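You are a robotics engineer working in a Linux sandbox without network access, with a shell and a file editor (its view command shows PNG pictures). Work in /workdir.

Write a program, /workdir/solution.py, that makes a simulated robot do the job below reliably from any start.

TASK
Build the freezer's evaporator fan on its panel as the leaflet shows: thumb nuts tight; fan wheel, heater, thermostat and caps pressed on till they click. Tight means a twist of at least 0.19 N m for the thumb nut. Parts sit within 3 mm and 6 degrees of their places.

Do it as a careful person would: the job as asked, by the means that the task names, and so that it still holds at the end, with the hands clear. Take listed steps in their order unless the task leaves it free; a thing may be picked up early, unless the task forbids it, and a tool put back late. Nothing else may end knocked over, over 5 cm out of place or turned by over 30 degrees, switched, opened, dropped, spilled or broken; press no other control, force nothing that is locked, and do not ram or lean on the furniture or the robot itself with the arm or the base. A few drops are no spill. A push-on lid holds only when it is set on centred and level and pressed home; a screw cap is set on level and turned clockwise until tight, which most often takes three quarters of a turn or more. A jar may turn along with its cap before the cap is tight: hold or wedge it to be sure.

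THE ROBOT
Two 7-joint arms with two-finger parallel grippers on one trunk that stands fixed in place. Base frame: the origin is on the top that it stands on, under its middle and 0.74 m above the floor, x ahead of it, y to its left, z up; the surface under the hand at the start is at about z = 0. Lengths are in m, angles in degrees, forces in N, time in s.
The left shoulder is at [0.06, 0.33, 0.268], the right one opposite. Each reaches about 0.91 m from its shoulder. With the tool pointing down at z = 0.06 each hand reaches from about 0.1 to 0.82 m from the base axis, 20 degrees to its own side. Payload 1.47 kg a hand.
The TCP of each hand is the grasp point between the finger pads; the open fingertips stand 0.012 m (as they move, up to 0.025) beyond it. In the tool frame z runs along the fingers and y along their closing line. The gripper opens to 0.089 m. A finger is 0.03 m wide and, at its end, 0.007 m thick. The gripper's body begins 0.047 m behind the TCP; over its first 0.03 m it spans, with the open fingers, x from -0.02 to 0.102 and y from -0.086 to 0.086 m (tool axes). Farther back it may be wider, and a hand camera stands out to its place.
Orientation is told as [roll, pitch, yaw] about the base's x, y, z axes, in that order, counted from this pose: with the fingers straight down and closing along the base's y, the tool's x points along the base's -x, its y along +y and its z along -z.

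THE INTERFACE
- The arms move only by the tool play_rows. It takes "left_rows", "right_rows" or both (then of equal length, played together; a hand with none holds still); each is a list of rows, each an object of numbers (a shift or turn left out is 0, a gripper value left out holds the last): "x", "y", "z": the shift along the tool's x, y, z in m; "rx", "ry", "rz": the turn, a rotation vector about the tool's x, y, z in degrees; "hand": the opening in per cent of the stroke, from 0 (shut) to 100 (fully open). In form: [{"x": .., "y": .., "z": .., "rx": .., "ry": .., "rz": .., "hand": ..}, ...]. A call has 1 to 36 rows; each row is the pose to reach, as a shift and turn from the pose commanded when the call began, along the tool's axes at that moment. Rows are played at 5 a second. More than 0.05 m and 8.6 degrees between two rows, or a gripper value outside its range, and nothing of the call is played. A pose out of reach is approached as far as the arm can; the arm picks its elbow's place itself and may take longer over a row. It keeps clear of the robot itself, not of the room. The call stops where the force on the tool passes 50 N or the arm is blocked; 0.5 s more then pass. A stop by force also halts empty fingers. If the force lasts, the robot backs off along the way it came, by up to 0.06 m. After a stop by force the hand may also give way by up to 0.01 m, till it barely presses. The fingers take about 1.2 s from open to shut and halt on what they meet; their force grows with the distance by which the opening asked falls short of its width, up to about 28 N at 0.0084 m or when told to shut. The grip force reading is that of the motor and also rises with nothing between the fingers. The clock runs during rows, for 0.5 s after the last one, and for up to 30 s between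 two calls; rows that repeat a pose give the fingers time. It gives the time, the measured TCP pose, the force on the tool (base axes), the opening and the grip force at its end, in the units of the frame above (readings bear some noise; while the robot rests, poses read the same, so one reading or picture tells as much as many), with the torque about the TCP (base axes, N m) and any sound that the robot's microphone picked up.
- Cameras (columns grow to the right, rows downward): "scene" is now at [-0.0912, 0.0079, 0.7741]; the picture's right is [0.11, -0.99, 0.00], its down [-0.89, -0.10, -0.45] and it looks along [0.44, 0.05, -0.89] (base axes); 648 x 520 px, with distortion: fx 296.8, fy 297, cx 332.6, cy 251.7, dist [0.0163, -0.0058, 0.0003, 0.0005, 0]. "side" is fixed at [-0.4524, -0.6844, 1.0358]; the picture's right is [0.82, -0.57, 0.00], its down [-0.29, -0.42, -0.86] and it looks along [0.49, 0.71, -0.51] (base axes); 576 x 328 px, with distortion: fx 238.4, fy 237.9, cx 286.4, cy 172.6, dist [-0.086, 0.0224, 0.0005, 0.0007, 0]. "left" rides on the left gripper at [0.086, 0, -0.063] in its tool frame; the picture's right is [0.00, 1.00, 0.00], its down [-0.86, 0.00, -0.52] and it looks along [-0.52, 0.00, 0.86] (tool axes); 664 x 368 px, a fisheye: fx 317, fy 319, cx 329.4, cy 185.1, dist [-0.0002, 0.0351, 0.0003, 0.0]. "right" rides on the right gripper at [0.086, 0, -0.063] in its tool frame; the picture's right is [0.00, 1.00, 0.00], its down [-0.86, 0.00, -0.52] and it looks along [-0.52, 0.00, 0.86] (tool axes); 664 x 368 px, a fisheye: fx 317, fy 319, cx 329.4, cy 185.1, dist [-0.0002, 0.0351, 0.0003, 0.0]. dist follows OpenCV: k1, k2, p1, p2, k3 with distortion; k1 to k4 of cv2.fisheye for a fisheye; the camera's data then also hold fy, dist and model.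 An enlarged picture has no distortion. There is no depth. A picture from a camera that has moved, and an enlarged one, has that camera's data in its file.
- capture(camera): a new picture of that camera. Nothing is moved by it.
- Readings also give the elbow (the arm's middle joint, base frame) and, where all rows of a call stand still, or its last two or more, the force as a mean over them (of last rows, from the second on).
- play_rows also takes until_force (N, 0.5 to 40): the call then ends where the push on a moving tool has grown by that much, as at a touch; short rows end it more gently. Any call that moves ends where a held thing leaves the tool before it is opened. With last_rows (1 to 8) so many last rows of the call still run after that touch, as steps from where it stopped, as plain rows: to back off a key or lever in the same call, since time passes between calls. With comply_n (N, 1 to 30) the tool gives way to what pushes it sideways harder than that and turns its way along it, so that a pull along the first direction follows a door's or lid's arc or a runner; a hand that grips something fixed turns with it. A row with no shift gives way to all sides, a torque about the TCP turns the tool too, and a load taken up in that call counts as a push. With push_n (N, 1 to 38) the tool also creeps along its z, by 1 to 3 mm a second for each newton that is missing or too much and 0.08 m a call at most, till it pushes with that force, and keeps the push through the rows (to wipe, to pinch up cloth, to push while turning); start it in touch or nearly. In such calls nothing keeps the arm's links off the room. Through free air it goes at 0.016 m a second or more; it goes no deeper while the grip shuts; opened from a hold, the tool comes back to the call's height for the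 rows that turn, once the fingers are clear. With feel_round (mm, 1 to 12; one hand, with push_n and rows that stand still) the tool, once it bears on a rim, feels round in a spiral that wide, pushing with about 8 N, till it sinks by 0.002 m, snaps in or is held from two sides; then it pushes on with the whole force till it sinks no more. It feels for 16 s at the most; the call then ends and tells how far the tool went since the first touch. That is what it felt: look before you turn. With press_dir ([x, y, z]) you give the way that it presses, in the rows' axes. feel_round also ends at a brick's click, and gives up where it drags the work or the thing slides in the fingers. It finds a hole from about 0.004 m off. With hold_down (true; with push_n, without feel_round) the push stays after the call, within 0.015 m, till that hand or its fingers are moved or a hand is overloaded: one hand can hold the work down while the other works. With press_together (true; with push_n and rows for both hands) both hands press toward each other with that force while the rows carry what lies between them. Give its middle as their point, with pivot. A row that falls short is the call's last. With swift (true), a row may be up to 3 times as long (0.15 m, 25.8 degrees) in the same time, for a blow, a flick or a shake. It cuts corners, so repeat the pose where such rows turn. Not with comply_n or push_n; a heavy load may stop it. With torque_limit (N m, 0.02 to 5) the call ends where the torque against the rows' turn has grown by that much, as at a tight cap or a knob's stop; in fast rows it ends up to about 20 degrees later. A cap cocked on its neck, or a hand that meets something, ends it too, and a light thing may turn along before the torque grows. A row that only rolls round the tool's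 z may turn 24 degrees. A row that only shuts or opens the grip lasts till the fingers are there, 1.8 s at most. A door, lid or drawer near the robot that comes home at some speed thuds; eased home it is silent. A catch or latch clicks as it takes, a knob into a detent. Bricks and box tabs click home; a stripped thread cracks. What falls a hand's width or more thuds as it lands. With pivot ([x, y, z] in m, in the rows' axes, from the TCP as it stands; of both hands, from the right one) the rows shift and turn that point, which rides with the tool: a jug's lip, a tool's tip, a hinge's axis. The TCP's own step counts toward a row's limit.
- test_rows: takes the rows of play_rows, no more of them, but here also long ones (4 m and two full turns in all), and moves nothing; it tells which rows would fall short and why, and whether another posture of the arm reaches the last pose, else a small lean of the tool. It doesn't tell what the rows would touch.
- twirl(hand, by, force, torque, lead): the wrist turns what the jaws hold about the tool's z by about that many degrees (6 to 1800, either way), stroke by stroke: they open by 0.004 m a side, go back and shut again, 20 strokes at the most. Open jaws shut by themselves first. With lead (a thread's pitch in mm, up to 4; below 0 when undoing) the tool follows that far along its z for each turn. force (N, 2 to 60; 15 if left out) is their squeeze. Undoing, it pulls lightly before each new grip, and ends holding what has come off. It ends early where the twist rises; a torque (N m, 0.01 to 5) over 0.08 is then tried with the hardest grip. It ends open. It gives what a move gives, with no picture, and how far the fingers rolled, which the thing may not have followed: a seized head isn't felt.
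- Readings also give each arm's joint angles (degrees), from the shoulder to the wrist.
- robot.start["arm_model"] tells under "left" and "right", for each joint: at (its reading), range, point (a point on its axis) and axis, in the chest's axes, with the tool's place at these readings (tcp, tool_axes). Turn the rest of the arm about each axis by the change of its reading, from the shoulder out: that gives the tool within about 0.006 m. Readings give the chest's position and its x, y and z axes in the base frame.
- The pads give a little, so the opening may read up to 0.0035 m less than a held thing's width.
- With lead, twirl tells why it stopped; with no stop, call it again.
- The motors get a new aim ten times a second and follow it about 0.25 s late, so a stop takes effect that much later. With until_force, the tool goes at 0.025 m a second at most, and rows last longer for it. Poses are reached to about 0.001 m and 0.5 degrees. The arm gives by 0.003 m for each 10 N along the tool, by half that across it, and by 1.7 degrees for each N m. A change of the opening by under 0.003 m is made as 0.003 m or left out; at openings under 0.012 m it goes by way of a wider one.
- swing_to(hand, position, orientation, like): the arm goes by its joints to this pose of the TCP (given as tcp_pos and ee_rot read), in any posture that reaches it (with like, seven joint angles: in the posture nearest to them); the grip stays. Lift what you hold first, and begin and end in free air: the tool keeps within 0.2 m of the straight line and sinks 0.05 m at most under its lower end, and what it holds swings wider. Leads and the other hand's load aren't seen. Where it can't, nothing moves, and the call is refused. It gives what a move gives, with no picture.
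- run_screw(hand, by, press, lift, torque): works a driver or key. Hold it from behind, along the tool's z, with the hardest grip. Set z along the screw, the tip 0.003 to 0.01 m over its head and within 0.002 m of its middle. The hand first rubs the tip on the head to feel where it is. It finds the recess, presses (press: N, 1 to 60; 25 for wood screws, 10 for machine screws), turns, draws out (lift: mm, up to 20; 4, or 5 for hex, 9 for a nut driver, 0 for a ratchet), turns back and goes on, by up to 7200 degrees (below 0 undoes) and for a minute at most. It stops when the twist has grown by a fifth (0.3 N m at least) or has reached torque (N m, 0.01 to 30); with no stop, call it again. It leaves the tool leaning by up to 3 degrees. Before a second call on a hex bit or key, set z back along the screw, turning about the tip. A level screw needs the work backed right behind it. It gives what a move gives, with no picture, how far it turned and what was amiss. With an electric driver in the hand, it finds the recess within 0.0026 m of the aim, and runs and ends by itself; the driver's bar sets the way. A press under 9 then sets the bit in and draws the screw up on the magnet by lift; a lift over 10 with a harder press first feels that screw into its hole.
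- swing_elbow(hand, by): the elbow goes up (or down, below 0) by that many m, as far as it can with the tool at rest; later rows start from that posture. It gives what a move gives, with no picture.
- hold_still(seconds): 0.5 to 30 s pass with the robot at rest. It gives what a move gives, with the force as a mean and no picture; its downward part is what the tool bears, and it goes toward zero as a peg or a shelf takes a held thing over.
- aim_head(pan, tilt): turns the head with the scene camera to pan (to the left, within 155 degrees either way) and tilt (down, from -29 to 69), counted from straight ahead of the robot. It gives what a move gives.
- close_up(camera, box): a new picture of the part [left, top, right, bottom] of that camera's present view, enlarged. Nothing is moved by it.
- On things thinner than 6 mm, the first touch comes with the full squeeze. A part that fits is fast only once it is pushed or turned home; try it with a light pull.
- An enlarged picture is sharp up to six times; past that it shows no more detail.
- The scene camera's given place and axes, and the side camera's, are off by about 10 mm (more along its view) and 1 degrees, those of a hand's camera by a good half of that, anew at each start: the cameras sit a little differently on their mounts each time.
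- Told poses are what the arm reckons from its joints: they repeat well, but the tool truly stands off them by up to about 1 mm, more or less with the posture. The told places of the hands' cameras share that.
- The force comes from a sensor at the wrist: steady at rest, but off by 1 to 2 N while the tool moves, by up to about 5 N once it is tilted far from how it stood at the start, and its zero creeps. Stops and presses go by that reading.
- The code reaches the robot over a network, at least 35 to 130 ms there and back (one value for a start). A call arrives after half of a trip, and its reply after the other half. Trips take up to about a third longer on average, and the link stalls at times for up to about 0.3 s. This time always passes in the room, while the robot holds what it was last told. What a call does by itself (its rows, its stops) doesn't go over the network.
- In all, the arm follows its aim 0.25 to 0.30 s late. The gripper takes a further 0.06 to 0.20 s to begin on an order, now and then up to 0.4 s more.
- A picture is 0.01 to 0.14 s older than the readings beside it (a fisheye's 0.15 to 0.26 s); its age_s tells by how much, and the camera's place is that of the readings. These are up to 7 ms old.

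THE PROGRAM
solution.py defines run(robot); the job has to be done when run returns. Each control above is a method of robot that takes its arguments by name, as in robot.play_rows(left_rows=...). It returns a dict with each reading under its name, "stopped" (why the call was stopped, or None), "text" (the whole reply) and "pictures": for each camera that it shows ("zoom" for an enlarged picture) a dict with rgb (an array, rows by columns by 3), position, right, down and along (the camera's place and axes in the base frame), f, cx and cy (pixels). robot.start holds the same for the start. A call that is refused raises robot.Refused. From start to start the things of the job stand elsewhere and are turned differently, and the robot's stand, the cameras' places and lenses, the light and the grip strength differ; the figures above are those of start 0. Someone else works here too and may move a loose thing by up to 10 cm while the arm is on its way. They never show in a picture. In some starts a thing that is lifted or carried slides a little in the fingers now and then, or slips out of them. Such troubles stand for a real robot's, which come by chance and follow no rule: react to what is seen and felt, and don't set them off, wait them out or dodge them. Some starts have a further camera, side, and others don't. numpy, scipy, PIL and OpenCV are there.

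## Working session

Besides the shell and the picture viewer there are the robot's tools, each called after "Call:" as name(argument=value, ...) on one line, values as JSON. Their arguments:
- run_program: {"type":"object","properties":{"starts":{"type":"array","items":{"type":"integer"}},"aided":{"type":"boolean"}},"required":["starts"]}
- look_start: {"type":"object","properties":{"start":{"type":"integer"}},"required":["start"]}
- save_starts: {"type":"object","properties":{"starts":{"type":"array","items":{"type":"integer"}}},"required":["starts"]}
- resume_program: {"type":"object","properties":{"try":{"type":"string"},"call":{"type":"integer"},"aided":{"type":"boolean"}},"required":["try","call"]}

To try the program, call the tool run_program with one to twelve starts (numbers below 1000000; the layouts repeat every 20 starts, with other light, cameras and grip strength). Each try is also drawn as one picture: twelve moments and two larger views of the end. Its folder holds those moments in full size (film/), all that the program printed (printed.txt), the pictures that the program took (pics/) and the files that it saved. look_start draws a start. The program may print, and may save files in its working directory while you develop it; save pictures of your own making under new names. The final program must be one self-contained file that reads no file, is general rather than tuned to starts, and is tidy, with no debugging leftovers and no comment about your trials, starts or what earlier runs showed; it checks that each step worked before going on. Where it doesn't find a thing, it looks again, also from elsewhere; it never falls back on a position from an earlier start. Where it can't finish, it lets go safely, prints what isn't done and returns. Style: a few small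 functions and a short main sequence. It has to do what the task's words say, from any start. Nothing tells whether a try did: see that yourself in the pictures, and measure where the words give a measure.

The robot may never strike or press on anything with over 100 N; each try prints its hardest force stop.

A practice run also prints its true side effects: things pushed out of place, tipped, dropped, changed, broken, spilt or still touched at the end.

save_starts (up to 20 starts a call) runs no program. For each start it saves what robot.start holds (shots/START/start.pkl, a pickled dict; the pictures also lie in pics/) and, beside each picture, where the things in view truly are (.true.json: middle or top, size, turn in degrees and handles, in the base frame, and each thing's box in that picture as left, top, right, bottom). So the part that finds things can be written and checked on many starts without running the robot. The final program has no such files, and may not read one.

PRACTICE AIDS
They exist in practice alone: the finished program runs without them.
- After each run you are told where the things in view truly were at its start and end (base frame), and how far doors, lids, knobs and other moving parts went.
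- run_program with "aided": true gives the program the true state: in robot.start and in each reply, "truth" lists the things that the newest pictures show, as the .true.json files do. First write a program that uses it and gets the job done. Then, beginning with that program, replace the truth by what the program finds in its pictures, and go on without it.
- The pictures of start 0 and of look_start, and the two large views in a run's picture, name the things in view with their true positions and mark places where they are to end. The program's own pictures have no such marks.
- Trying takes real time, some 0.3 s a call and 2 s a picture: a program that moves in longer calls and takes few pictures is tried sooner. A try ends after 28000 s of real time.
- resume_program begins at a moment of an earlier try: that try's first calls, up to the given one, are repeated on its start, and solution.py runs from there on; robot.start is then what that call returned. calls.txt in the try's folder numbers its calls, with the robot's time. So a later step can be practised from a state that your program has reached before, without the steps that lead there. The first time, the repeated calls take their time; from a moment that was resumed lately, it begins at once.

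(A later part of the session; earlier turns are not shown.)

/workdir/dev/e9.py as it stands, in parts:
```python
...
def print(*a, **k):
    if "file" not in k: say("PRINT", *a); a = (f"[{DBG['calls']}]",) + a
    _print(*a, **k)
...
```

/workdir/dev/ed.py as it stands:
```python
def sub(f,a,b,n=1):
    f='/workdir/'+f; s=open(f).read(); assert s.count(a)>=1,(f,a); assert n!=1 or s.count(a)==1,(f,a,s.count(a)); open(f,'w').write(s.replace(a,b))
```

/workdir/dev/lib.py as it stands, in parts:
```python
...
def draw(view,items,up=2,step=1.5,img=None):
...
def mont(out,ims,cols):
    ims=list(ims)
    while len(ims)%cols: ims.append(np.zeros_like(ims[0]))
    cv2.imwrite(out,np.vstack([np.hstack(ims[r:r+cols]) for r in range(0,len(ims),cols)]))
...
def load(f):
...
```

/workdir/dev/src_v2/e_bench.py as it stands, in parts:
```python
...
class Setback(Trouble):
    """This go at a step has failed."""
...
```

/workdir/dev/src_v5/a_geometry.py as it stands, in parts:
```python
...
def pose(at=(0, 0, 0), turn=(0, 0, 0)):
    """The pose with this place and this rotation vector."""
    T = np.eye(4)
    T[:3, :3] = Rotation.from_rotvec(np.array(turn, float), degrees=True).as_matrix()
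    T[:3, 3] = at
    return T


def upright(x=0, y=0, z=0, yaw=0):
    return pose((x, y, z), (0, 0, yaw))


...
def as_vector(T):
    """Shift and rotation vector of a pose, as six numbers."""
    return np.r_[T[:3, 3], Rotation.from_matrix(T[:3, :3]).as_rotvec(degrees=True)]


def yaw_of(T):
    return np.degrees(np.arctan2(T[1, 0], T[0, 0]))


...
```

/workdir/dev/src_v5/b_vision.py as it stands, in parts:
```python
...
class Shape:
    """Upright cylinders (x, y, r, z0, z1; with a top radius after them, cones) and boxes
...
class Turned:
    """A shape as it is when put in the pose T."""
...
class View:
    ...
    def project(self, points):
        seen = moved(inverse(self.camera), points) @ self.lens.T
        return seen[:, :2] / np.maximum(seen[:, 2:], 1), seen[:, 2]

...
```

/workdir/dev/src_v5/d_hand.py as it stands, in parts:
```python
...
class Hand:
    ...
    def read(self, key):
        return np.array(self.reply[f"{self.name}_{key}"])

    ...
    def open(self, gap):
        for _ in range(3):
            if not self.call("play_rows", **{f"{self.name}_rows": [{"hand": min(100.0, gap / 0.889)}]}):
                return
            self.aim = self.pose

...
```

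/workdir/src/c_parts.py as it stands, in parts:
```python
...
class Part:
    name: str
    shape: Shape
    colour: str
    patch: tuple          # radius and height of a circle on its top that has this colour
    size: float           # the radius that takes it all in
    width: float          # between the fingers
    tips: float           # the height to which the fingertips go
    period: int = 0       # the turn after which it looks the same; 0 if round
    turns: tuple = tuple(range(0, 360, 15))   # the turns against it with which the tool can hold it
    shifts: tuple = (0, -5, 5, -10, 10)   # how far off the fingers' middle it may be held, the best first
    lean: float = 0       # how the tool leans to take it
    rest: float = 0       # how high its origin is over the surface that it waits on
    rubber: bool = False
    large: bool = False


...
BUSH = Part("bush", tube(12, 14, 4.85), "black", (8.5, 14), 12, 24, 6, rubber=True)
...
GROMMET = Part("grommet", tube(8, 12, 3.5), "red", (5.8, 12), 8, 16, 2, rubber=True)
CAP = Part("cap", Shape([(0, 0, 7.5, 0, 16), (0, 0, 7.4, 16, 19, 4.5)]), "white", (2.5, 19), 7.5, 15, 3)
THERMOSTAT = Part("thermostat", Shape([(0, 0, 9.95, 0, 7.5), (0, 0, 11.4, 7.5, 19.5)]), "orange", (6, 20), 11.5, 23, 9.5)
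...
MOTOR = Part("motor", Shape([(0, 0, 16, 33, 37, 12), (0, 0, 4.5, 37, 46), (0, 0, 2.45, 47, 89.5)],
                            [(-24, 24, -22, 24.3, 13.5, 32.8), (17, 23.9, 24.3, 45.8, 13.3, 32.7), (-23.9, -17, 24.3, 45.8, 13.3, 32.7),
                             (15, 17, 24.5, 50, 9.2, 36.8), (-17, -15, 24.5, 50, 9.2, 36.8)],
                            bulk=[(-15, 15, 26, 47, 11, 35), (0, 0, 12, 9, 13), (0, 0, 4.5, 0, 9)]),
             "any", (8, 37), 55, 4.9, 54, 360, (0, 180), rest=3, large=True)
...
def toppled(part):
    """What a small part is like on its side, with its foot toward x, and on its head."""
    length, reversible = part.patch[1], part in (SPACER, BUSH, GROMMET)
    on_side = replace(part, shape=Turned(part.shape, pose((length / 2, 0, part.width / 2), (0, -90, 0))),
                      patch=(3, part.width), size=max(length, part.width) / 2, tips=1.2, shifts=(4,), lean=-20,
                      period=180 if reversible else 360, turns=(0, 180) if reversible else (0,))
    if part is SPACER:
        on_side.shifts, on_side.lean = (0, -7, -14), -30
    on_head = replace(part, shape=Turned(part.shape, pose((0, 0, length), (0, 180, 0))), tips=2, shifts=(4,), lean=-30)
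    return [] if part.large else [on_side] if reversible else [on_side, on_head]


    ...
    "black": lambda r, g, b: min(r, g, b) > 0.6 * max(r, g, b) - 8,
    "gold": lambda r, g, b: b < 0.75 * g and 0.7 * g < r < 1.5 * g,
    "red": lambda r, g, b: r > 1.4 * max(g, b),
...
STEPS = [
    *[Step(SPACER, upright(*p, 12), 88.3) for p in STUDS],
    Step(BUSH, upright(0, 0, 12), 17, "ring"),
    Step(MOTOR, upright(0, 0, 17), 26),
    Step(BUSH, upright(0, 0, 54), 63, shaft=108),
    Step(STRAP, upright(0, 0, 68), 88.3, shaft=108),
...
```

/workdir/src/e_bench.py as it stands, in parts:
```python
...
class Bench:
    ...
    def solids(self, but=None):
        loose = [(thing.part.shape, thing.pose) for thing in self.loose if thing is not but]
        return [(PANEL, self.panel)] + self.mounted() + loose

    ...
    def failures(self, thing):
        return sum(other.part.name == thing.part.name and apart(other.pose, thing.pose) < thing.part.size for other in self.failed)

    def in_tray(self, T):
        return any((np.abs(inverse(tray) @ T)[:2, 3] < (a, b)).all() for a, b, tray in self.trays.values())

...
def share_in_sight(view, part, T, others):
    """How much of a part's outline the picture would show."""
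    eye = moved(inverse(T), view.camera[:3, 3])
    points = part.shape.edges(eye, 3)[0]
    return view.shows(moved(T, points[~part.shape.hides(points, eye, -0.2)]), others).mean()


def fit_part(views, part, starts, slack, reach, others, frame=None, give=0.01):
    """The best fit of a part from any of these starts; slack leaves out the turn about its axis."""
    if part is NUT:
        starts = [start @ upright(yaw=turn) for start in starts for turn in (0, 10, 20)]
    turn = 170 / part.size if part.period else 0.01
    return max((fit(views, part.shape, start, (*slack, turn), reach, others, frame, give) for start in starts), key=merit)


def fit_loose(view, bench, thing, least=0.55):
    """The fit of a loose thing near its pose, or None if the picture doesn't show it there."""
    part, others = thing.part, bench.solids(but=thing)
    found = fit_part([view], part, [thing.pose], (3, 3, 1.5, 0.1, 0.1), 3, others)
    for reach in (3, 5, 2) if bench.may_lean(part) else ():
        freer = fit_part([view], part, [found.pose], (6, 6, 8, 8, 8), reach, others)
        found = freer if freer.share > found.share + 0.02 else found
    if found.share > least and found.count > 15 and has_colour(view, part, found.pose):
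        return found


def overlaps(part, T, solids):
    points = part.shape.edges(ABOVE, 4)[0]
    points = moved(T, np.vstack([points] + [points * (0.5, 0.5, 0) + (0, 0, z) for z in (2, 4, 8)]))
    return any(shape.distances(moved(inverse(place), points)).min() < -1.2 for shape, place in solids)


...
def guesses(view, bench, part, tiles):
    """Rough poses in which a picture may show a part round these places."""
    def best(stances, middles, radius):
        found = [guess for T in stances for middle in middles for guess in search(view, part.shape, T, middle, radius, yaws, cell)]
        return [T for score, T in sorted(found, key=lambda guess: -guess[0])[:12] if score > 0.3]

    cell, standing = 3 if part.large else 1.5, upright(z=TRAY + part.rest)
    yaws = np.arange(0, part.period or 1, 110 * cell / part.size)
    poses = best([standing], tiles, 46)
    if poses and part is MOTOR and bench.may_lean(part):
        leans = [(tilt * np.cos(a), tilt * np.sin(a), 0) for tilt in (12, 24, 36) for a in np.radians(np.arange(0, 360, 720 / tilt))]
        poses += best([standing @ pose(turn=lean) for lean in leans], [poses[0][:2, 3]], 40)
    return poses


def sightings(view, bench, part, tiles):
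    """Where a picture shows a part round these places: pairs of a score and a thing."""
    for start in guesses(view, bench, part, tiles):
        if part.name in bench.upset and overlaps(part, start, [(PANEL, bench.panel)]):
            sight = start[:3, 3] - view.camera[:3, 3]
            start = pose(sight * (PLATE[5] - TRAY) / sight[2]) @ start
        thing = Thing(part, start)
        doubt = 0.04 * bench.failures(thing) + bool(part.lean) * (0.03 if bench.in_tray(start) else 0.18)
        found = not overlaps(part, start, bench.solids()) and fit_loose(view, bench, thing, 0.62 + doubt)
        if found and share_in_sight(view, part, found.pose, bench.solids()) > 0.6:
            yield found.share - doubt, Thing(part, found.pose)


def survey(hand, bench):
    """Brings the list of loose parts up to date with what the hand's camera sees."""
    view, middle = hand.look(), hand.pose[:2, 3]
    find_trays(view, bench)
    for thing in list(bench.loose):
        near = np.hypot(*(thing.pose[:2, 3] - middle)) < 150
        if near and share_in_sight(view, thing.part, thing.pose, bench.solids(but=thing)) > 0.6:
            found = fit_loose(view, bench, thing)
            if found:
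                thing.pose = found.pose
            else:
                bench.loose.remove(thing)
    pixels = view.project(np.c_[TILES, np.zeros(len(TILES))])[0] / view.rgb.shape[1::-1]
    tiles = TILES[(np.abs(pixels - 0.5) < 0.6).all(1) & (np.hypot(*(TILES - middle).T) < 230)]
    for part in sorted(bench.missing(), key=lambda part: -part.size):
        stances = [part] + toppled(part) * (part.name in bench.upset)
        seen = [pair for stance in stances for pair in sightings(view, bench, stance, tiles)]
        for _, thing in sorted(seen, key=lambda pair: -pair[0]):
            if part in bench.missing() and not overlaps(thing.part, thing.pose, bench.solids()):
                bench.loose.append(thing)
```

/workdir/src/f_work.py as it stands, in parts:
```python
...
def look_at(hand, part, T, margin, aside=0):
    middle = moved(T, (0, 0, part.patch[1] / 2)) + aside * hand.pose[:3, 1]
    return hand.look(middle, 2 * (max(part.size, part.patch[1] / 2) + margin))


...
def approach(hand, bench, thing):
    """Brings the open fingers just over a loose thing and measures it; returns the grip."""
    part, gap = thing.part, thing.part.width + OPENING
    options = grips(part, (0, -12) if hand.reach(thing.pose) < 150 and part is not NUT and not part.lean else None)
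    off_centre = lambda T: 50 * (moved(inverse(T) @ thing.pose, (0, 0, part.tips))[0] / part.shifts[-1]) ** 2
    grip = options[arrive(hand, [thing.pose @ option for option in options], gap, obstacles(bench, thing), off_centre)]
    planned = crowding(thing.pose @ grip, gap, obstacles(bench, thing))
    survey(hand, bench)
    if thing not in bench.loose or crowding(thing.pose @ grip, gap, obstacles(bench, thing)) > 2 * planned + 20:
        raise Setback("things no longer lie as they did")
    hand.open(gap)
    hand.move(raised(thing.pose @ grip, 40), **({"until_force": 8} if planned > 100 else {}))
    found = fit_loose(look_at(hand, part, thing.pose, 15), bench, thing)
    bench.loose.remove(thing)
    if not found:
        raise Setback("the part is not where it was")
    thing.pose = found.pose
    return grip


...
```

```bash
cd /workdir; cat /tmp/t1.py; echo ------; cat /tmp/t2.py; echo -----; cat dev/e9.py; echo -----; cat dev/e10.py; echo ----; cat dev/lib.py; cat dev/mk.sh; cat dev/lg.sh
```

```text
exec(open('dev/lib.py').read())
import time,sys,glob
class H:
    def __init__(s,v): s.v=v; s.pose=v.tool
    def look(s): return s.v
_s=sightings
def sightings(view,bench,part,tiles):
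    r=list(_s(view,bench,part,tiles))
    if r: print('    ',part.name,part.lean,part.period,*[f"{s:.2f}@{np.round(t.pose[:3,3])}/{tilt_of(t.pose):.0f}" for s,t in r[:5]])
    return r
def test(f,part,out=None):
    v=load('runs/'+f+'.pkl'); b=v.bench; b.upset={part.name}; n=set(map(id,b.loose)); t=time.time()
    b.missing=lambda m=b.missing:[p for p in m() if p is part]
    survey(H(v),b); new=[t for t in b.loose if id(t) not in n]
    print(f,part.name,f'{time.time()-t:.1f}s',[(t.part.lean,np.round(t.pose[:3,3]),round(tilt_of(t.pose))) for t in new])
    return draw(v,[(t.part.shape,t.pose) for t in new],1)
if __name__=='__main__':
  ims=[test('029_start27/v0138',MOTOR),test('031_start3/v0333',MOTOR),test('031_start3/v0335',MOTOR),test('031_start3/v0166',BUSH),test('031_start0/v0042',SPACER),test('031_start0/v0174',NUT),test('031_start0/v0154',NUT)]
  for f in sorted(glob.glob('runs/031_start3/v028[4-9].pkl'))[:1]: ims.append(test(f[5:-4],CAP))
  for f in sorted(glob.glob('runs/031_start3/v039[4-9].pkl'))[:1]: ims.append(test(f[5:-4],GROMMET))
  mont('viz/a.png',ims,3)
------
__name__='x'; exec(open('/tmp/t1.py').read())
def dbg(f,part,at,k=0):
    v=load('runs/'+f+'.pkl'); b=v.bench; b.upset={part.name}; P=toppled(part)[k]
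    for T in guesses(v,b,P,np.array([at]))[:3]:
        fo=fit_part([v],P,[T],(3,3,1.5,.1,.1),3,b.solids())
        print(f,as_vector(T),as_vector(fo.pose),round(fo.share,2),fo.count,'overl',overlaps(P,T,b.solids()),'col',has_colour(v,P,fo.pose),'tray',b.in_tray(T),share_in_sight(v,P,fo.pose,b.solids()))
    print([(t.part.name,t.part.lean,np.round(t.pose[:3,3])) for t in b.loose if t.part.name==part.name])
dbg('031_start3/v0166',BUSH,(297,386))
dbg('031_start3/v0335',BUSH,(297,386))
dbg('031_start3/v0335',CAP,(260,361))
for f in sorted(glob.glob('runs/031_start3/v039*.pkl')+glob.glob('runs/031_start3/v040*.pkl'))[:3]: dbg(f[5:-4],GROMMET,(235,-317))
-----

_run, _ready, _step, _seated, _print, _loose, _slide = run, get_ready, do_step, measure_seated, print, fit_loose, slide_on
def print(*a, **k):
    if "file" not in k: say("PRINT", *a); a = (f"[{DBG['calls']}]",) + a
    _print(*a, **k)
def get_ready(hands, bench):
    if STATE: return load_state(STATE, bench, hands)
    DBG["fits"] = False; _ready(hands, bench); DBG["fits"] = True
    say("mounts", [as_vector(h.mount @ inverse(MOUNT)) for h in hands], as_vector(bench.panel), [p.name for p in bench.missing()])
def do_step(hands, bench, step):
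    k = [i for i, s in enumerate(STEPS) if s is step][0]
    if k < len(bench.done) or k >= LAST: return
    say("=====", k, step.part.name); keep(k); _step(hands, bench, step)
def measure_seated(hand, bench, step, seat, *a):
    off = _seated(hand, bench, step, seat, *a)
    if off is None: return say("SEATED", step.part.name, "none")
    c = (inverse(bench.panel @ seat) @ hand.pose)[:3, :3]
    say("SEATED", step.part.name, as_vector(off), "tool", c.T @ off[:3, 3]); return off
def slide_on(hand, bench, step, seat):
    try: _slide(hand, bench, step, seat)
    finally: hand.part and say("HEIGHT", step.part.name, round(height(hand, bench) - seat[2, 3], 2))
_sightings = sightings
def sightings(view, bench, part, tiles):
    seen = list(_sightings(view, bench, part, tiles))
    if seen: say("SEEN", part.name, "lean", part.lean, "period", part.period, *[f"{s:.2f}@{np.round(t.pose[:3, 3])}" for s, t in seen[:6]])
    return seen
_arrive = arrive
def arrive(hand, goals, gap, solids, *a):
    k = _arrive(hand, goals, gap, solids, *a); say("CROWD", round(crowding(goals[k], gap, solids))); return k
LAST = 20
def run(robot):
    try: _run(Spy(robot))
    except Exception as e:
        import traceback; say("CRASH", traceback.format_exc()); _print("CRASH", repr(e)[:150])
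    finally: _flush(); say("END", f"cpu {time.process_time():.0f}")
-----

PLAN = [(0, 160, 45), (2, 130, 55), (6, 130, 55), (16, 130, 45), (3, 190, 0), (9, 130, 55), (11, 130, 55), (8, 150, 0), (10, 130, 0)]
def experiment(robot):
    hands, bench = [Hand(robot, "left"), Hand(robot, "right")], Bench()
    get_ready(hands, bench)
    for k, z, lean in PLAN:
        step = STEPS[k]; part = step.part; say("=====", k, part.name); keep(k)
        try:
            for _ in range(3):
                thing = locate(hands, bench, part); hand = call_up(hands, min(hands, key=lambda h: h.reach(thing.pose)))
                try: take(hand, bench, thing); break
                except Setback as s: print(part.name, s); clear(hand, bench); survey(hand, bench)
            before = list(bench.loose)
            T = hand.pose; hand.move(raised(T, z - T[2, 3]) @ pose(turn=(0, -lean, 0)))
            hand.part = None; hand.open(part.width + 10); withdraw(hand); hover(hand, *T[:2, 3])
            bench.upset.add(part.name); survey(hand, bench); keep(f"{k}d")
            for go in range(5):
                for x, y, yaw in sorted(LOOKOUTS, key=lambda place: hands[place[1] < 100].parked):
                    if part in bench.missing() and hover(call_up(hands, hands[y < 100]), x, y, CARRY, yaw): survey(hands[y < 100], bench)
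                new = [t for t in bench.known(part) if t not in before]
                print("EXP", part.name, go, [(t.part.lean, t.part.period, np.round(t.pose[:3, 3]).tolist(), round(tilt_of(t.pose))) for t in new])
                if not new: break
                thing = max(new, key=lambda t: t.part is not part); hand = call_up(hands, min(hands, key=lambda h: h.reach(thing.pose)))
                if thing.part is part:
                    if part.large:
                        try: take(hand, bench, thing); put_down(hand, bench)
                        except Setback as s: print(part.name, s); clear(hand, bench); survey(hand, bench); continue
                    break
                attempt(hand, bench, step, thing)
        except Trouble as t: print("EXP trouble", t); [clear(h, bench) for h in hands]
    for h in hands: park(h)
_run = experiment
----
import glob,pickle,os
for _f in sorted(glob.glob('/workdir/src/[a-z]_*.py')): exec(compile(open(_f).read(),_f,'exec'))
np.set_printoptions(precision=2,suppress=True,linewidth=200)
def told(p):
    T=np.eye(4); T[:3,:3]=Rotation.from_matrix(np.c_[p['right'],p['down'],p['along']]).as_matrix(); T[:3,3]=np.array(p['position'])*1000; return T
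def toolpose(st,h):
    T=np.eye(4); T[:3,:3]=Rotation.from_euler('xyz',st[h+'_ee_rot'],degrees=True).as_matrix()@np.diag([-1.,1,-1]); T[:3,3]=np.array(st[h+'_tcp_pos'])*1000; return T
def draw(view,items,up=2,step=1.5,img=None):
    im=cv2.resize(view.rgb[...,::-1].astype(np.uint8),None,fx=up,fy=up,interpolation=cv2.INTER_CUBIC) if img is None else img
    for k,(s,T) in enumerate(items):
        P,px,n=view.edges(s,T,step,[it for j,it in enumerate(items) if j!=k])
        if not len(P): continue
        off,st=view.nearest_edges(px,n,2.5)
        for p,o,t in zip(px,off,st):
            cv2.circle(im,tuple(np.round(((p+.5)*up-.5)*16).astype(int)),12,(0,255,0) if t>0 and abs(o)<1.3 else (0,0,255),-1,cv2.LINE_AA,4)
    return im
def mont(out,ims,cols):
    ims=list(ims)
    while len(ims)%cols: ims.append(np.zeros_like(ims[0]))
    cv2.imwrite(out,np.vstack([np.hstack(ims[r:r+cols]) for r in range(0,len(ims),cols)]))
def refine(model,th,free,V,Ts,slack,reaches=(3,2,1.5,1,.7,.5,.4,.4),others=lambda i:(),shared=False,stepmm=1.5,thprior=3.):
    """joint fit of model numbers and poses"""
    th=dict(th); Ts=[T.copy() for T in Ts]; T0=[T.copy() for T in Ts]; nf=len(free); nv=1 if shared else len(V)
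    for reach in reaches:
        H=np.zeros((nf+6*nv,)*2); g=np.zeros(nf+6*nv); S=model(th); Sd=[model({**th,k:th[k]+1e-4}) for k in free]; hits=[]
        for i,(v,T) in enumerate(zip(V,Ts)):
            eye=moved(inverse(T),v.camera[:3,3]); P,Dn=S.edges(eye,stepmm)
            ok=~S.hides(P,eye,-.2); ok[ok]=v.shows(moved(T,P[ok]),others(i))
            X=moved(T,P[ok]); px,dep=v.project(X); al=unit(v.project(X+.1*Dn[ok]@T[:3,:3].T)[0]-px); n=np.c_[-al[:,1],al[:,0]]
            span=max(2.5,reach*v.lens[0,0]/np.median(dep)); off,st=v.nearest_edges(px,n,span)
            pull=np.array([((v.project(X+.01*a)[0]-px)*n).sum(1)/.01 for a in np.eye(3)]).T
            J=np.zeros((len(X),nf+6*nv)); o=nf+(0 if shared else 6*i)
            J[:,o:o+6]=np.c_[pull,np.radians(np.cross(X-T[:3,3],pull))]
            for k,s in enumerate(Sd):
                P2=s.edges(eye,stepmm)[0]
                if len(P2)==len(P): J[:,k]=(((P2-P)[ok]@T[:3,:3].T)*pull).sum(1)/1e-4
            w=np.minimum(st/8,1)/(1+(off/(.35*span))**2)/(.6*span)**2
            H+=J.T@(J*w[:,None]); g+=J.T@(w*off); hits.append(((st>0)&(abs(off)<1.3)).mean())
        H[:nf,:nf]+=np.eye(nf)/thprior**2
        for i in range(nv):
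            o=nf+6*i; pr=np.diag(1/np.square(np.array(slack,float))); H[o:o+6,o:o+6]+=pr
            g[o:o+6]-=pr@np.r_[Ts[i][:3,3]-T0[i][:3,3],as_vector(Ts[i]@inverse(T0[i]))[3:]]
        d=np.linalg.solve(H,g)
        for k,key in enumerate(free): th[key]+=d[k]
        for i in range(len(V)):
            o=nf+(0 if shared else 6*i); F=pose(Ts[i][:3,3]); Ts[i]=F@pose(d[o:o+3],d[o+3:o+6])@inverse(F)@Ts[i]
    sd=np.sqrt(np.diag(np.linalg.inv(H)))
    print(', '.join(f'{k}={th[k]:.2f}({s:.2f})' for k,s in zip(free,sd))); print('hits',np.round(hits,2))
    return th,Ts
_dbg=open('/workdir/dev/debug.py').read(); exec(_dbg[_dbg.index('def _unpack'):_dbg.index('def dump_state')])
def load(f):
    d=pickle.load(open(f,'rb')); L=d['lens']; st=d['state']
    b=Bench(); vars(b).update(_unpack(st['bench'])); hs=[_unpack(h) for h in st['hands']]
    h=min(hs,key=lambda h:apart(h['aim'],d['tool']))
    gap=max(d['gap'],h['part'].width) if h['part'] else d['gap']
    v=View(dict(rgb=cv2.imdecode(d['png'],1)[...,::-1],f=L[0,0],cx=L[0,2],cy=L[1,2]),d['camera'],[(Shape(bulk=gripper(gap)[:10]),d['tool'])])
    v.tool,v.bench,v.hand,v.file,v.gap=d['tool'],b,h,f,d['gap']
    v.held=[(h['part'].shape,d['tool']@h['held'])] if h['part'] else []
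    return v
def logged(runs,pat):
    import re
    out=[]
    for r in runs:
        for l in open(f'/workdir/runs/{r}/log.txt'):
            m=re.match(r'\[(\d+) \d+s\]\s+fit (%s) ([\d.]+)/(\d+) \[(.*?)\]'%pat,l)
            if m and os.path.exists(f'/workdir/runs/{r}/v{int(m[1]):04d}.pkl'):
                x=np.array(m[5].split(),float); out.append((f'/workdir/runs/{r}/v{int(m[1]):04d}.pkl',pose(x[:3],x[3:]),float(m[3])))
    return out
cd /workdir; cat src/[a-z]_*.py dev/debug.py "$@" > solution.py
#!/bin/sh
# lg.sh run from to : compact log between call numbers
awk -v a=$2 -v b=$3 '{n=substr($1,2)+0; if(n>=a&&n<=b) print}' /workdir/runs/$1/log.txt | sed 's/  */ /g; s/play_rows //; s/ [0-9]*s\]/]/; s/\[ /[/g; s/{.until_force.: \([0-9]*\)}/uf\1/; s/stopped in row \([0-9]*\) ([a-z]* hand):/r\1/; s/PANEL_DETAILS/P/; s/left //; s/right //' | cut -c1-${4:-150}
```

```bash
cd /workdir; cat > /tmp/e5.py <<'EOF'
exec(open('dev/ed.py').read())
sub('src/c_parts.py','''    rest: float = 0       # how high its origin is over the surface that it waits on
''','''    rest: float = 0       # how high its origin is over the surface that it waits on
    share: float = 0.62   # how much of its outline a picture of it shows at the least
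''')
sub('src/c_parts.py','''tips=1.2, shifts=(4,), lean=-20,
''','''tips=1.2, shifts=(4,), lean=-20, share=0.5,
''')
sub('src/e_bench.py','''def fit_loose(view, bench, thing, least=0.55):''','''def fit_loose(view, bench, thing, doubt=-0.07):''')
sub('src/e_bench.py','''    if found.share > least and found.count > 15 and has_colour''','''    if found.share > part.share + doubt and found.count > 15 and has_colour''')
sub('src/e_bench.py','''        doubt = 0.04 * bench.failures(thing) + bool(part.lean) * (0.03 if bench.in_tray(start) else 0.18)
        found = not overlaps(part, start, bench.solids()) and fit_loose(view, bench, thing, 0.62 + doubt)
''','''        doubt = 0.04 * bench.failures(thing) + (0.8 - part.share if part.lean and not bench.in_tray(start) else 0)
        found = not overlaps(part, start, bench.solids()) and fit_loose(view, bench, thing, doubt)
''')
EOF
python3 /tmp/e5.py; python3 /tmp/t1.py 2>&1 | tail -40
```

```text
     motor 0 360 0.74@[356. 305.  12.]/6 0.82@[353. 304.  15.]/11 0.69@[355. 313.   6.]/12 0.81@[353. 304.  15.]/11 0.65@[352. 313.   9.]/16
029_start27/v0138 motor 16.6s [(0, array([353., 304.,  15.]), 11)]
     motor 0 360 0.66@[389. 320.  14.]/21 0.73@[387. 320.  18.]/24 0.62@[389. 320.  14.]/21 0.73@[387. 321.  18.]/25 0.73@[387. 320.  18.]/24
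031_start3/v0333 motor 17.0s [(0, array([387., 320.,  18.]), 24)]
     motor 0 360 0.81@[387. 320.  17.]/23 0.81@[387. 320.  17.]/23 0.69@[388. 322.  19.]/27 0.71@[386. 317.  18.]/19 0.72@[386. 317.  18.]/20
031_start3/v0335 motor 16.4s [(0, array([387., 320.,  17.]), 23)]
     bush -20 180 0.54@[296. 387.   4.]/0 0.57@[372. 427.   4.]/0
031_start3/v0166 bush 1.8s [(-20, array([372., 427.,   4.]), 0)]
     spacer -30 180 0.88@[415. 405.   6.]/16 0.88@[415. 405.   6.]/16 0.87@[415. 404.   6.]/16 0.88@[415. 405.   6.]/16 0.69@[212. 274.   4.]/0
031_start0/v0042 spacer 3.2s [(-30, array([415., 405.,   6.]), 16)]
     thumb nut 0 30 0.77@[294. 446.   4.]/0
     thumb nut -30 30 0.74@[293. 446.   4.]/0
031_start0/v0174 thumb nut 3.4s [(0, array([294., 446.,   4.]), 0)]
     thumb nut 0 30 0.83@[311. 462.   3.]/0 0.79@[237. 451.   4.]/0 0.79@[237. 451.   4.]/0
     thumb nut -30 30 0.87@[311. 462.   3.]/0
031_start0/v0154 thumb nut 3.6s [(-30, array([311., 462.,   3.]), 0), (0, array([237., 451.,   4.]), 0)]
```

```bash
cd /workdir; cat > /tmp/t3.py <<'EOF'
__name__='x'; exec(open('/tmp/t1.py').read())
ims=[]
def crop(f,part,at,k=0):
    v=load('runs/'+f+'.pkl'); b=v.bench; b.upset={part.name}; P=toppled(part)[k]
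    best=None
    for T in guesses(v,b,P,np.array([at]))[:6]:
        if np.hypot(*(T[:2,3]-at))>12: continue
        fo=fit_part([v],P,[T],(3,3,1.5,.1,.1),3,b.solids())
        if best is None or fo.share>best.share: best=fo
    print(f,part.name,as_vector(best.pose),best.share,best.count)
    im=draw(v,[(P.shape,best.pose)],6,1.5); c=(v.project(best.pose[None,:3,3]+(0,0,8))[0][0]*6).astype(int)
    raw=cv2.resize(v.rgb[...,::-1].astype(np.uint8),None,fx=6,fy=6,interpolation=cv2.INTER_CUBIC)
    for i in (raw,im):
        i=cv2.copyMakeBorder(i,200,200,200,200,0); ims.append(i[c[1]:c[1]+400,c[0]:c[0]+400])
crop('031_start3/v0166',BUSH,(297,386))
crop('031_start3/v0166',BUSH,(372,427))
crop('031_start3/v0335',CAP,(260,361))
crop('031_start3/v0400',GROMMET,(235,-317))
mont('viz/a.png',ims,4)
EOF
python3 /tmp/t3.py
```

```text
031_start3/v0166 bush [296.09 386.91   3.86   0.    -0.    57.3 ] 0.543859649122807 57
031_start3/v0166 bush [371.71 426.84   3.91   0.    -0.   169.23] 0.5818181818181818 55
031_start3/v0335 cap [258.1  364.83   3.48   0.    -0.   -63.99] 0.6037735849056604 53
031_start3/v0400 grommet [ 236.17 -318.14    3.99    0.     -0.     96.08] 0.7608695652173914 46
```

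View /workdir/viz/a.png

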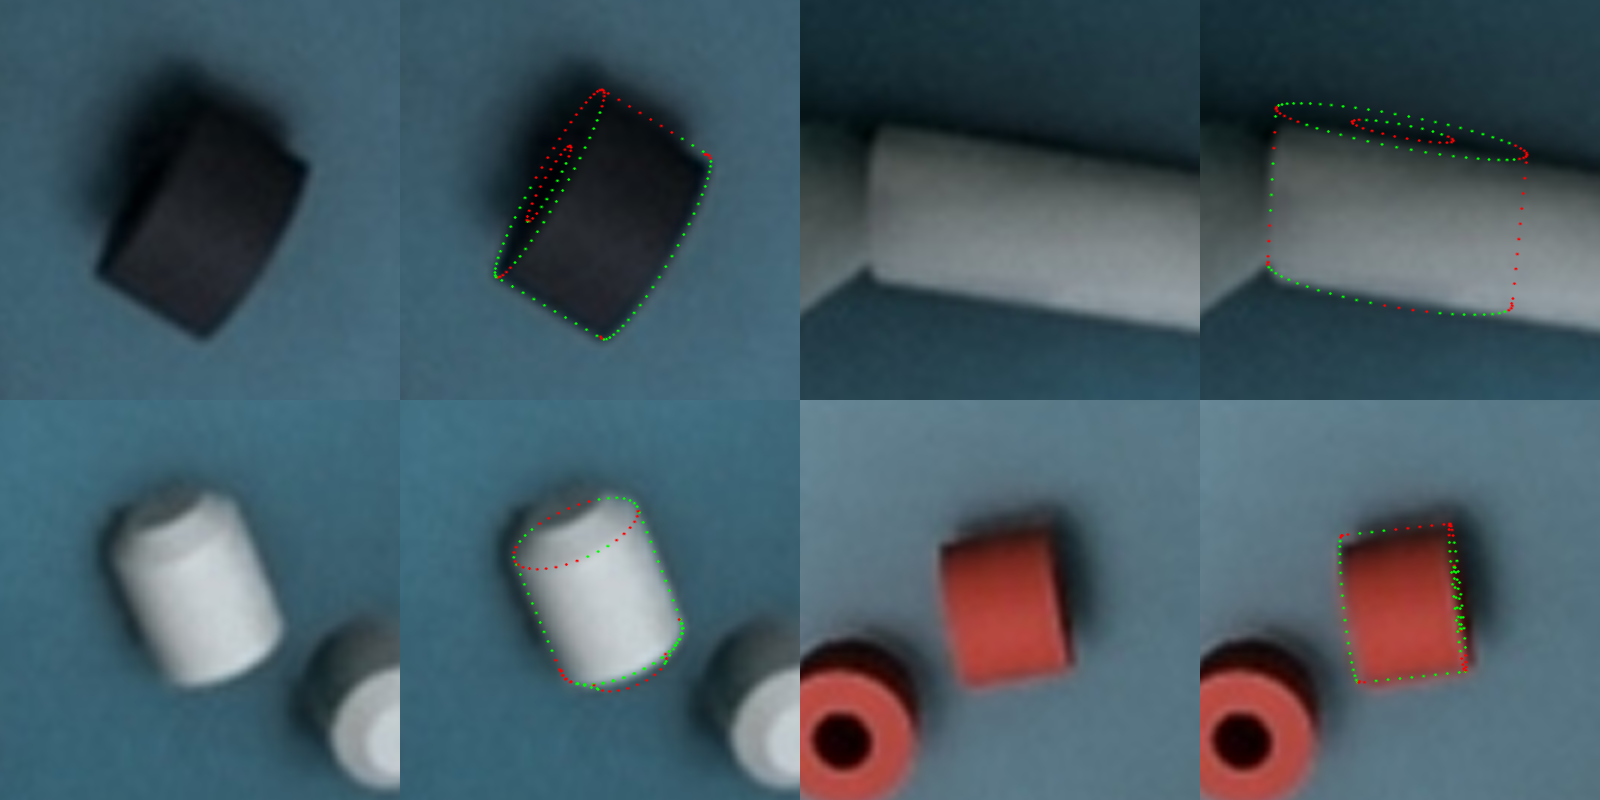

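```bash
cd /workdir; cat > /tmp/t4.py <<'EOF'
__name__='x'; exec(open('/tmp/t1.py').read())
import glob
def both(f,part,at,k=0):
    v=load(f); b=v.bench; b.upset={part.name}; P=toppled(part)[k]
    b.loose=[t for t in b.loose if np.hypot(*(t.pose[:2,3]-at))>10]
    if share_in_sight(v,P,upright(*at,4),b.solids())<0.8: return
    G=[T for T in guesses(v,b,P,np.array([at])) if np.hypot(*(T[:2,3]-at))<12][:1]
    for T in G:
      r=[]
      for a in (0,180):
        fo=fit_part([v],P,[T@upright(yaw=a)],(3,3,1.5,.1,.1),3,b.solids())
        r.append(f"{np.round(fo.pose[:2,3])} yaw {yaw_of(fo.pose):.0f} {fo.share:.2f}/{fo.count}")
      print(f,r)
for f in sorted(glob.glob('runs/031_start3/v0*.pkl')):
    n=int(f[-8:-4])
    if 284<=n<=380: both(f,CAP,(260,361))
EOF
python3 /tmp/t4.py
```

```text
runs/031_start3/v0291.pkl ['[257. 364.] yaw -61 0.51/57', '[258. 362.] yaw 115 0.38/63']
runs/031_start3/v0293.pkl ['[257. 365.] yaw -64 0.60/53', '[258. 362.] yaw 120 0.63/59']
runs/031_start3/v0295.pkl ['[259. 364.] yaw -157 0.36/61', '[257. 364.] yaw 26 0.42/57']
runs/031_start3/v0299.pkl ['[257. 365.] yaw -63 0.58/26', '[254. 364.] yaw 137 0.36/47']
runs/031_start3/v0301.pkl ['[258. 362.] yaw 108 0.48/54', '[257. 361.] yaw -68 0.41/59']
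runs/031_start3/v0314.pkl ['[254. 364.] yaw -62 0.69/32', '[255. 363.] yaw 117 0.62/48']
runs/031_start3/v0320.pkl ['[257. 365.] yaw -60 0.73/49', '[258. 363.] yaw 119 0.48/56']
runs/031_start3/v0323.pkl ['[258. 364.] yaw -63 0.82/83', '[259. 361.] yaw 117 0.80/121']
runs/031_start3/v0326.pkl ['[257. 364.] yaw -63 0.73/71', '[259. 361.] yaw 117 0.75/108']
runs/031_start3/v0333.pkl ['[258. 364.] yaw -49 0.53/49', '[257. 363.] yaw 132 0.33/55']
runs/031_start3/v0335.pkl ['[258. 365.] yaw -64 0.60/53', '[259. 363.] yaw 117 0.63/59']
runs/031_start3/v0337.pkl ['[259. 364.] yaw -155 0.41/61', '[258. 364.] yaw 30 0.30/57']
runs/031_start3/v0339.pkl ['[260. 366.] yaw -61 0.85/41', '[259. 367.] yaw 118 0.46/50']
runs/031_start3/v0343.pkl ['[259. 362.] yaw 109 0.54/54', '[258. 361.] yaw -69 0.41/59']
runs/031_start3/v0356.pkl ['[256. 364.] yaw -62 0.69/32', '[255. 367.] yaw 112 0.41/49']
```

```bash
cd /workdir; cat > /tmp/e6.py <<'EOF'
exec(open('dev/ed.py').read())
sub('src/c_parts.py','''CAP = Part("cap", Shape([(0, 0, 7.5, 0, 16), (0, 0, 7.4, 16, 19, 4.5)]), "white", (2.5, 19), 7.5, 15, 3)''',
'''CAP = Part("cap", Shape([(0, 0, 7.5, 0, 16), (0, 0, 7.4, 16, 19, 4.5)], circles=[(0, 0, 3.4, 0)]), "white", (2.5, 19), 7.5, 15, 3)''')
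sub('src/c_parts.py','''    on_head = replace(part, shape=Turned(part.shape, pose((0, 0, length), (0, 180, 0))), tips=2, shifts=(4,), lean=-30)
''','''    if part is BUSH:
        on_side.colour = "dark"
    on_head = replace(part, shape=Turned(part.shape, pose((0, 0, length), (0, 180, 0))), patch=(5.3, length),
                      tips=2, shifts=(4,), lean=-30)
''')
sub('src/c_parts.py','''    "gold": lambda''','''    "dark": lambda r, g, b: 0.6 * max(r, g, b) - 8 < min(r, g, b) < 85,
    "gold": lambda''')
sub('src/e_bench.py','''    if poses and part is MOTOR''','''    if part.lean and part.period == 360:
        poses += [T @ upright(yaw=180) for T in poses]
    if poses and part is MOTOR''')
EOF
python3 /tmp/e6.py; python3 /tmp/t4.py; python3 /tmp/t1.py 2>&1 | grep -v motor | tail -20
```

```text
runs/031_start3/v0291.pkl ['[257. 363.] yaw -61 0.37/68', '[258. 362.] yaw 115 0.38/63']
runs/031_start3/v0293.pkl ['[257. 366.] yaw -150 0.44/62', '[259. 362.] yaw 25 0.51/63']
runs/031_start3/v0295.pkl ['[259. 364.] yaw -157 0.36/61', '[257. 364.] yaw 25 0.40/67']
runs/031_start3/v0299.pkl ['[257. 365.] yaw -64 0.46/37', '[254. 364.] yaw 137 0.36/47']
runs/031_start3/v0301.pkl ['[258. 362.] yaw 109 0.51/63', '[257. 361.] yaw -68 0.41/59']
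runs/031_start3/v0314.pkl ['[255. 361.] yaw -61 0.57/42', '[255. 361.] yaw 118 0.56/48']
runs/031_start3/v0320.pkl ['[257. 365.] yaw -59 0.68/59', '[258. 363.] yaw 119 0.48/56']
runs/031_start3/v0323.pkl ['[259. 361.] yaw 117 0.80/121', '[258. 364.] yaw -63 0.68/100']
runs/031_start3/v0326.pkl ['[259. 361.] yaw 117 0.75/108', '[257. 363.] yaw -59 0.51/81']
runs/031_start3/v0333.pkl ['[258. 364.] yaw -48 0.54/59', '[257. 363.] yaw 132 0.33/55']
runs/031_start3/v0335.pkl ['[258. 366.] yaw -149 0.45/62', '[260. 362.] yaw 23 0.59/63']
runs/031_start3/v0337.pkl ['[259. 364.] yaw -155 0.41/61', '[257. 364.] yaw 25 0.42/67']
runs/031_start3/v0339.pkl ['[260. 366.] yaw -61 0.67/51', '[259. 367.] yaw 118 0.46/50']
runs/031_start3/v0343.pkl ['[259. 362.] yaw 109 0.50/64', '[258. 361.] yaw -69 0.41/59']
runs/031_start3/v0356.pkl ['[257. 363.] yaw -61 0.52/42', '[255. 367.] yaw 112 0.41/49']
     bush -20 180 0.54@[296. 387.   4.]/0
031_start3/v0166 bush 1.6s [(-20, array([296., 387.,   4.]), 0)]
     spacer -30 180 0.88@[415. 405.   6.]/16 0.88@[415. 405.   6.]/16 0.87@[415. 404.   6.]/16 0.88@[415. 405.   6.]/16 0.69@[212. 274.   4.]/0
031_start0/v0042 spacer 2.9s [(-30, array([415., 405.,   6.]), 16)]
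     thumb nut 0 30 0.77@[294. 446.   4.]/0
     thumb nut -30 30 0.74@[293. 446.   4.]/0
031_start0/v0174 thumb nut 3.5s [(0, array([294., 446.,   4.]), 0)]
     thumb nut 0 30 0.83@[311. 462.   3.]/0 0.79@[237. 451.   4.]/0 0.79@[237. 451.   4.]/0
     thumb nut -30 30 0.87@[311. 462.   3.]/0
031_start0/v0154 thumb nut 3.6s [(-30, array([311., 462.,   3.]), 0), (0, array([237., 451.,   4.]), 0)]
```

```bash
cd /workdir; cat > /tmp/e7.py <<'EOF'
exec(open('dev/ed.py').read())
sub('src/e_bench.py','''    if part.lean and part.period == 360:
        poses += [T @ upright(yaw=180) for T in poses]
''','''    if part.lean:
        poses = [T @ upright(yaw=turn) for T in poses for turn in range(0, part.period or 1, 90)]
''')
sub('src/e_bench.py','''def survey(hand, bench):''','''def candidates(view, bench, name, tiles):
    """The sightings of a kind of part, in any way that it may lie, the best first."""
    part = next(step.part for step in STEPS if step.part.name == name)
    stances = [part] + toppled(part) * (name in bench.upset)
    return sorted((pair for stance in stances for pair in sightings(view, bench, stance, tiles)), key=lambda pair: -pair[0])


def survey(hand, bench):''')
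sub('src/e_bench.py','''        stances = [part] + toppled(part) * (part.name in bench.upset)
        seen = [pair for stance in stances for pair in sightings(view, bench, stance, tiles)]
        for _, thing in sorted(seen, key=lambda pair: -pair[0]):
''','''        for _, thing in candidates(view, bench, part.name, tiles):
''')
sub('src/f_work.py','''    found = fit_loose(look_at(hand, part, thing.pose, 15), bench, thing)
    bench.loose.remove(thing)
    if not found:
''','''    view = look_at(hand, part, thing.pose, 15)
    found = fit_loose(view, bench, thing)
    bench.loose.remove(thing)
    if part.name in bench.upset and not part.large:
        for score, other in candidates(view, bench, part.name, [thing.pose[:2, 3]])[:1]:
            if not found or score > found.share + 0.02:
                bench.loose.append(other)
                raise Setback("the part lies otherwise than it seemed")
    if not found:
''')
EOF
python3 /tmp/e7.py; python3 /tmp/t1.py 2>&1 | grep -v motor | tail -20; sh dev/mk.sh dev/e9.py dev/e10.py
```

```text
     bush -20 180 0.54@[296. 387.   4.]/0
031_start3/v0166 bush 1.8s [(-20, array([296., 387.,   4.]), 0)]
     spacer -30 180 0.88@[415. 405.   6.]/16 0.88@[415. 405.   6.]/16 0.87@[415. 404.   6.]/16 0.88@[415. 405.   6.]/16 0.69@[212. 274.   4.]/0
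031_start0/v0042 spacer 3.5s [(-30, array([415., 405.,   6.]), 16)]
     thumb nut 0 30 0.77@[294. 446.   4.]/0
     thumb nut -30 30 0.74@[293. 446.   4.]/0
031_start0/v0174 thumb nut 4.5s [(0, array([294., 446.,   4.]), 0)]
     thumb nut 0 30 0.83@[311. 462.   3.]/0 0.79@[237. 451.   4.]/0 0.79@[237. 451.   4.]/0
     thumb nut -30 30 0.87@[311. 462.   3.]/0
031_start0/v0154 thumb nut 4.5s [(-30, array([311., 462.,   3.]), 0), (0, array([237., 451.,   4.]), 0)]
```

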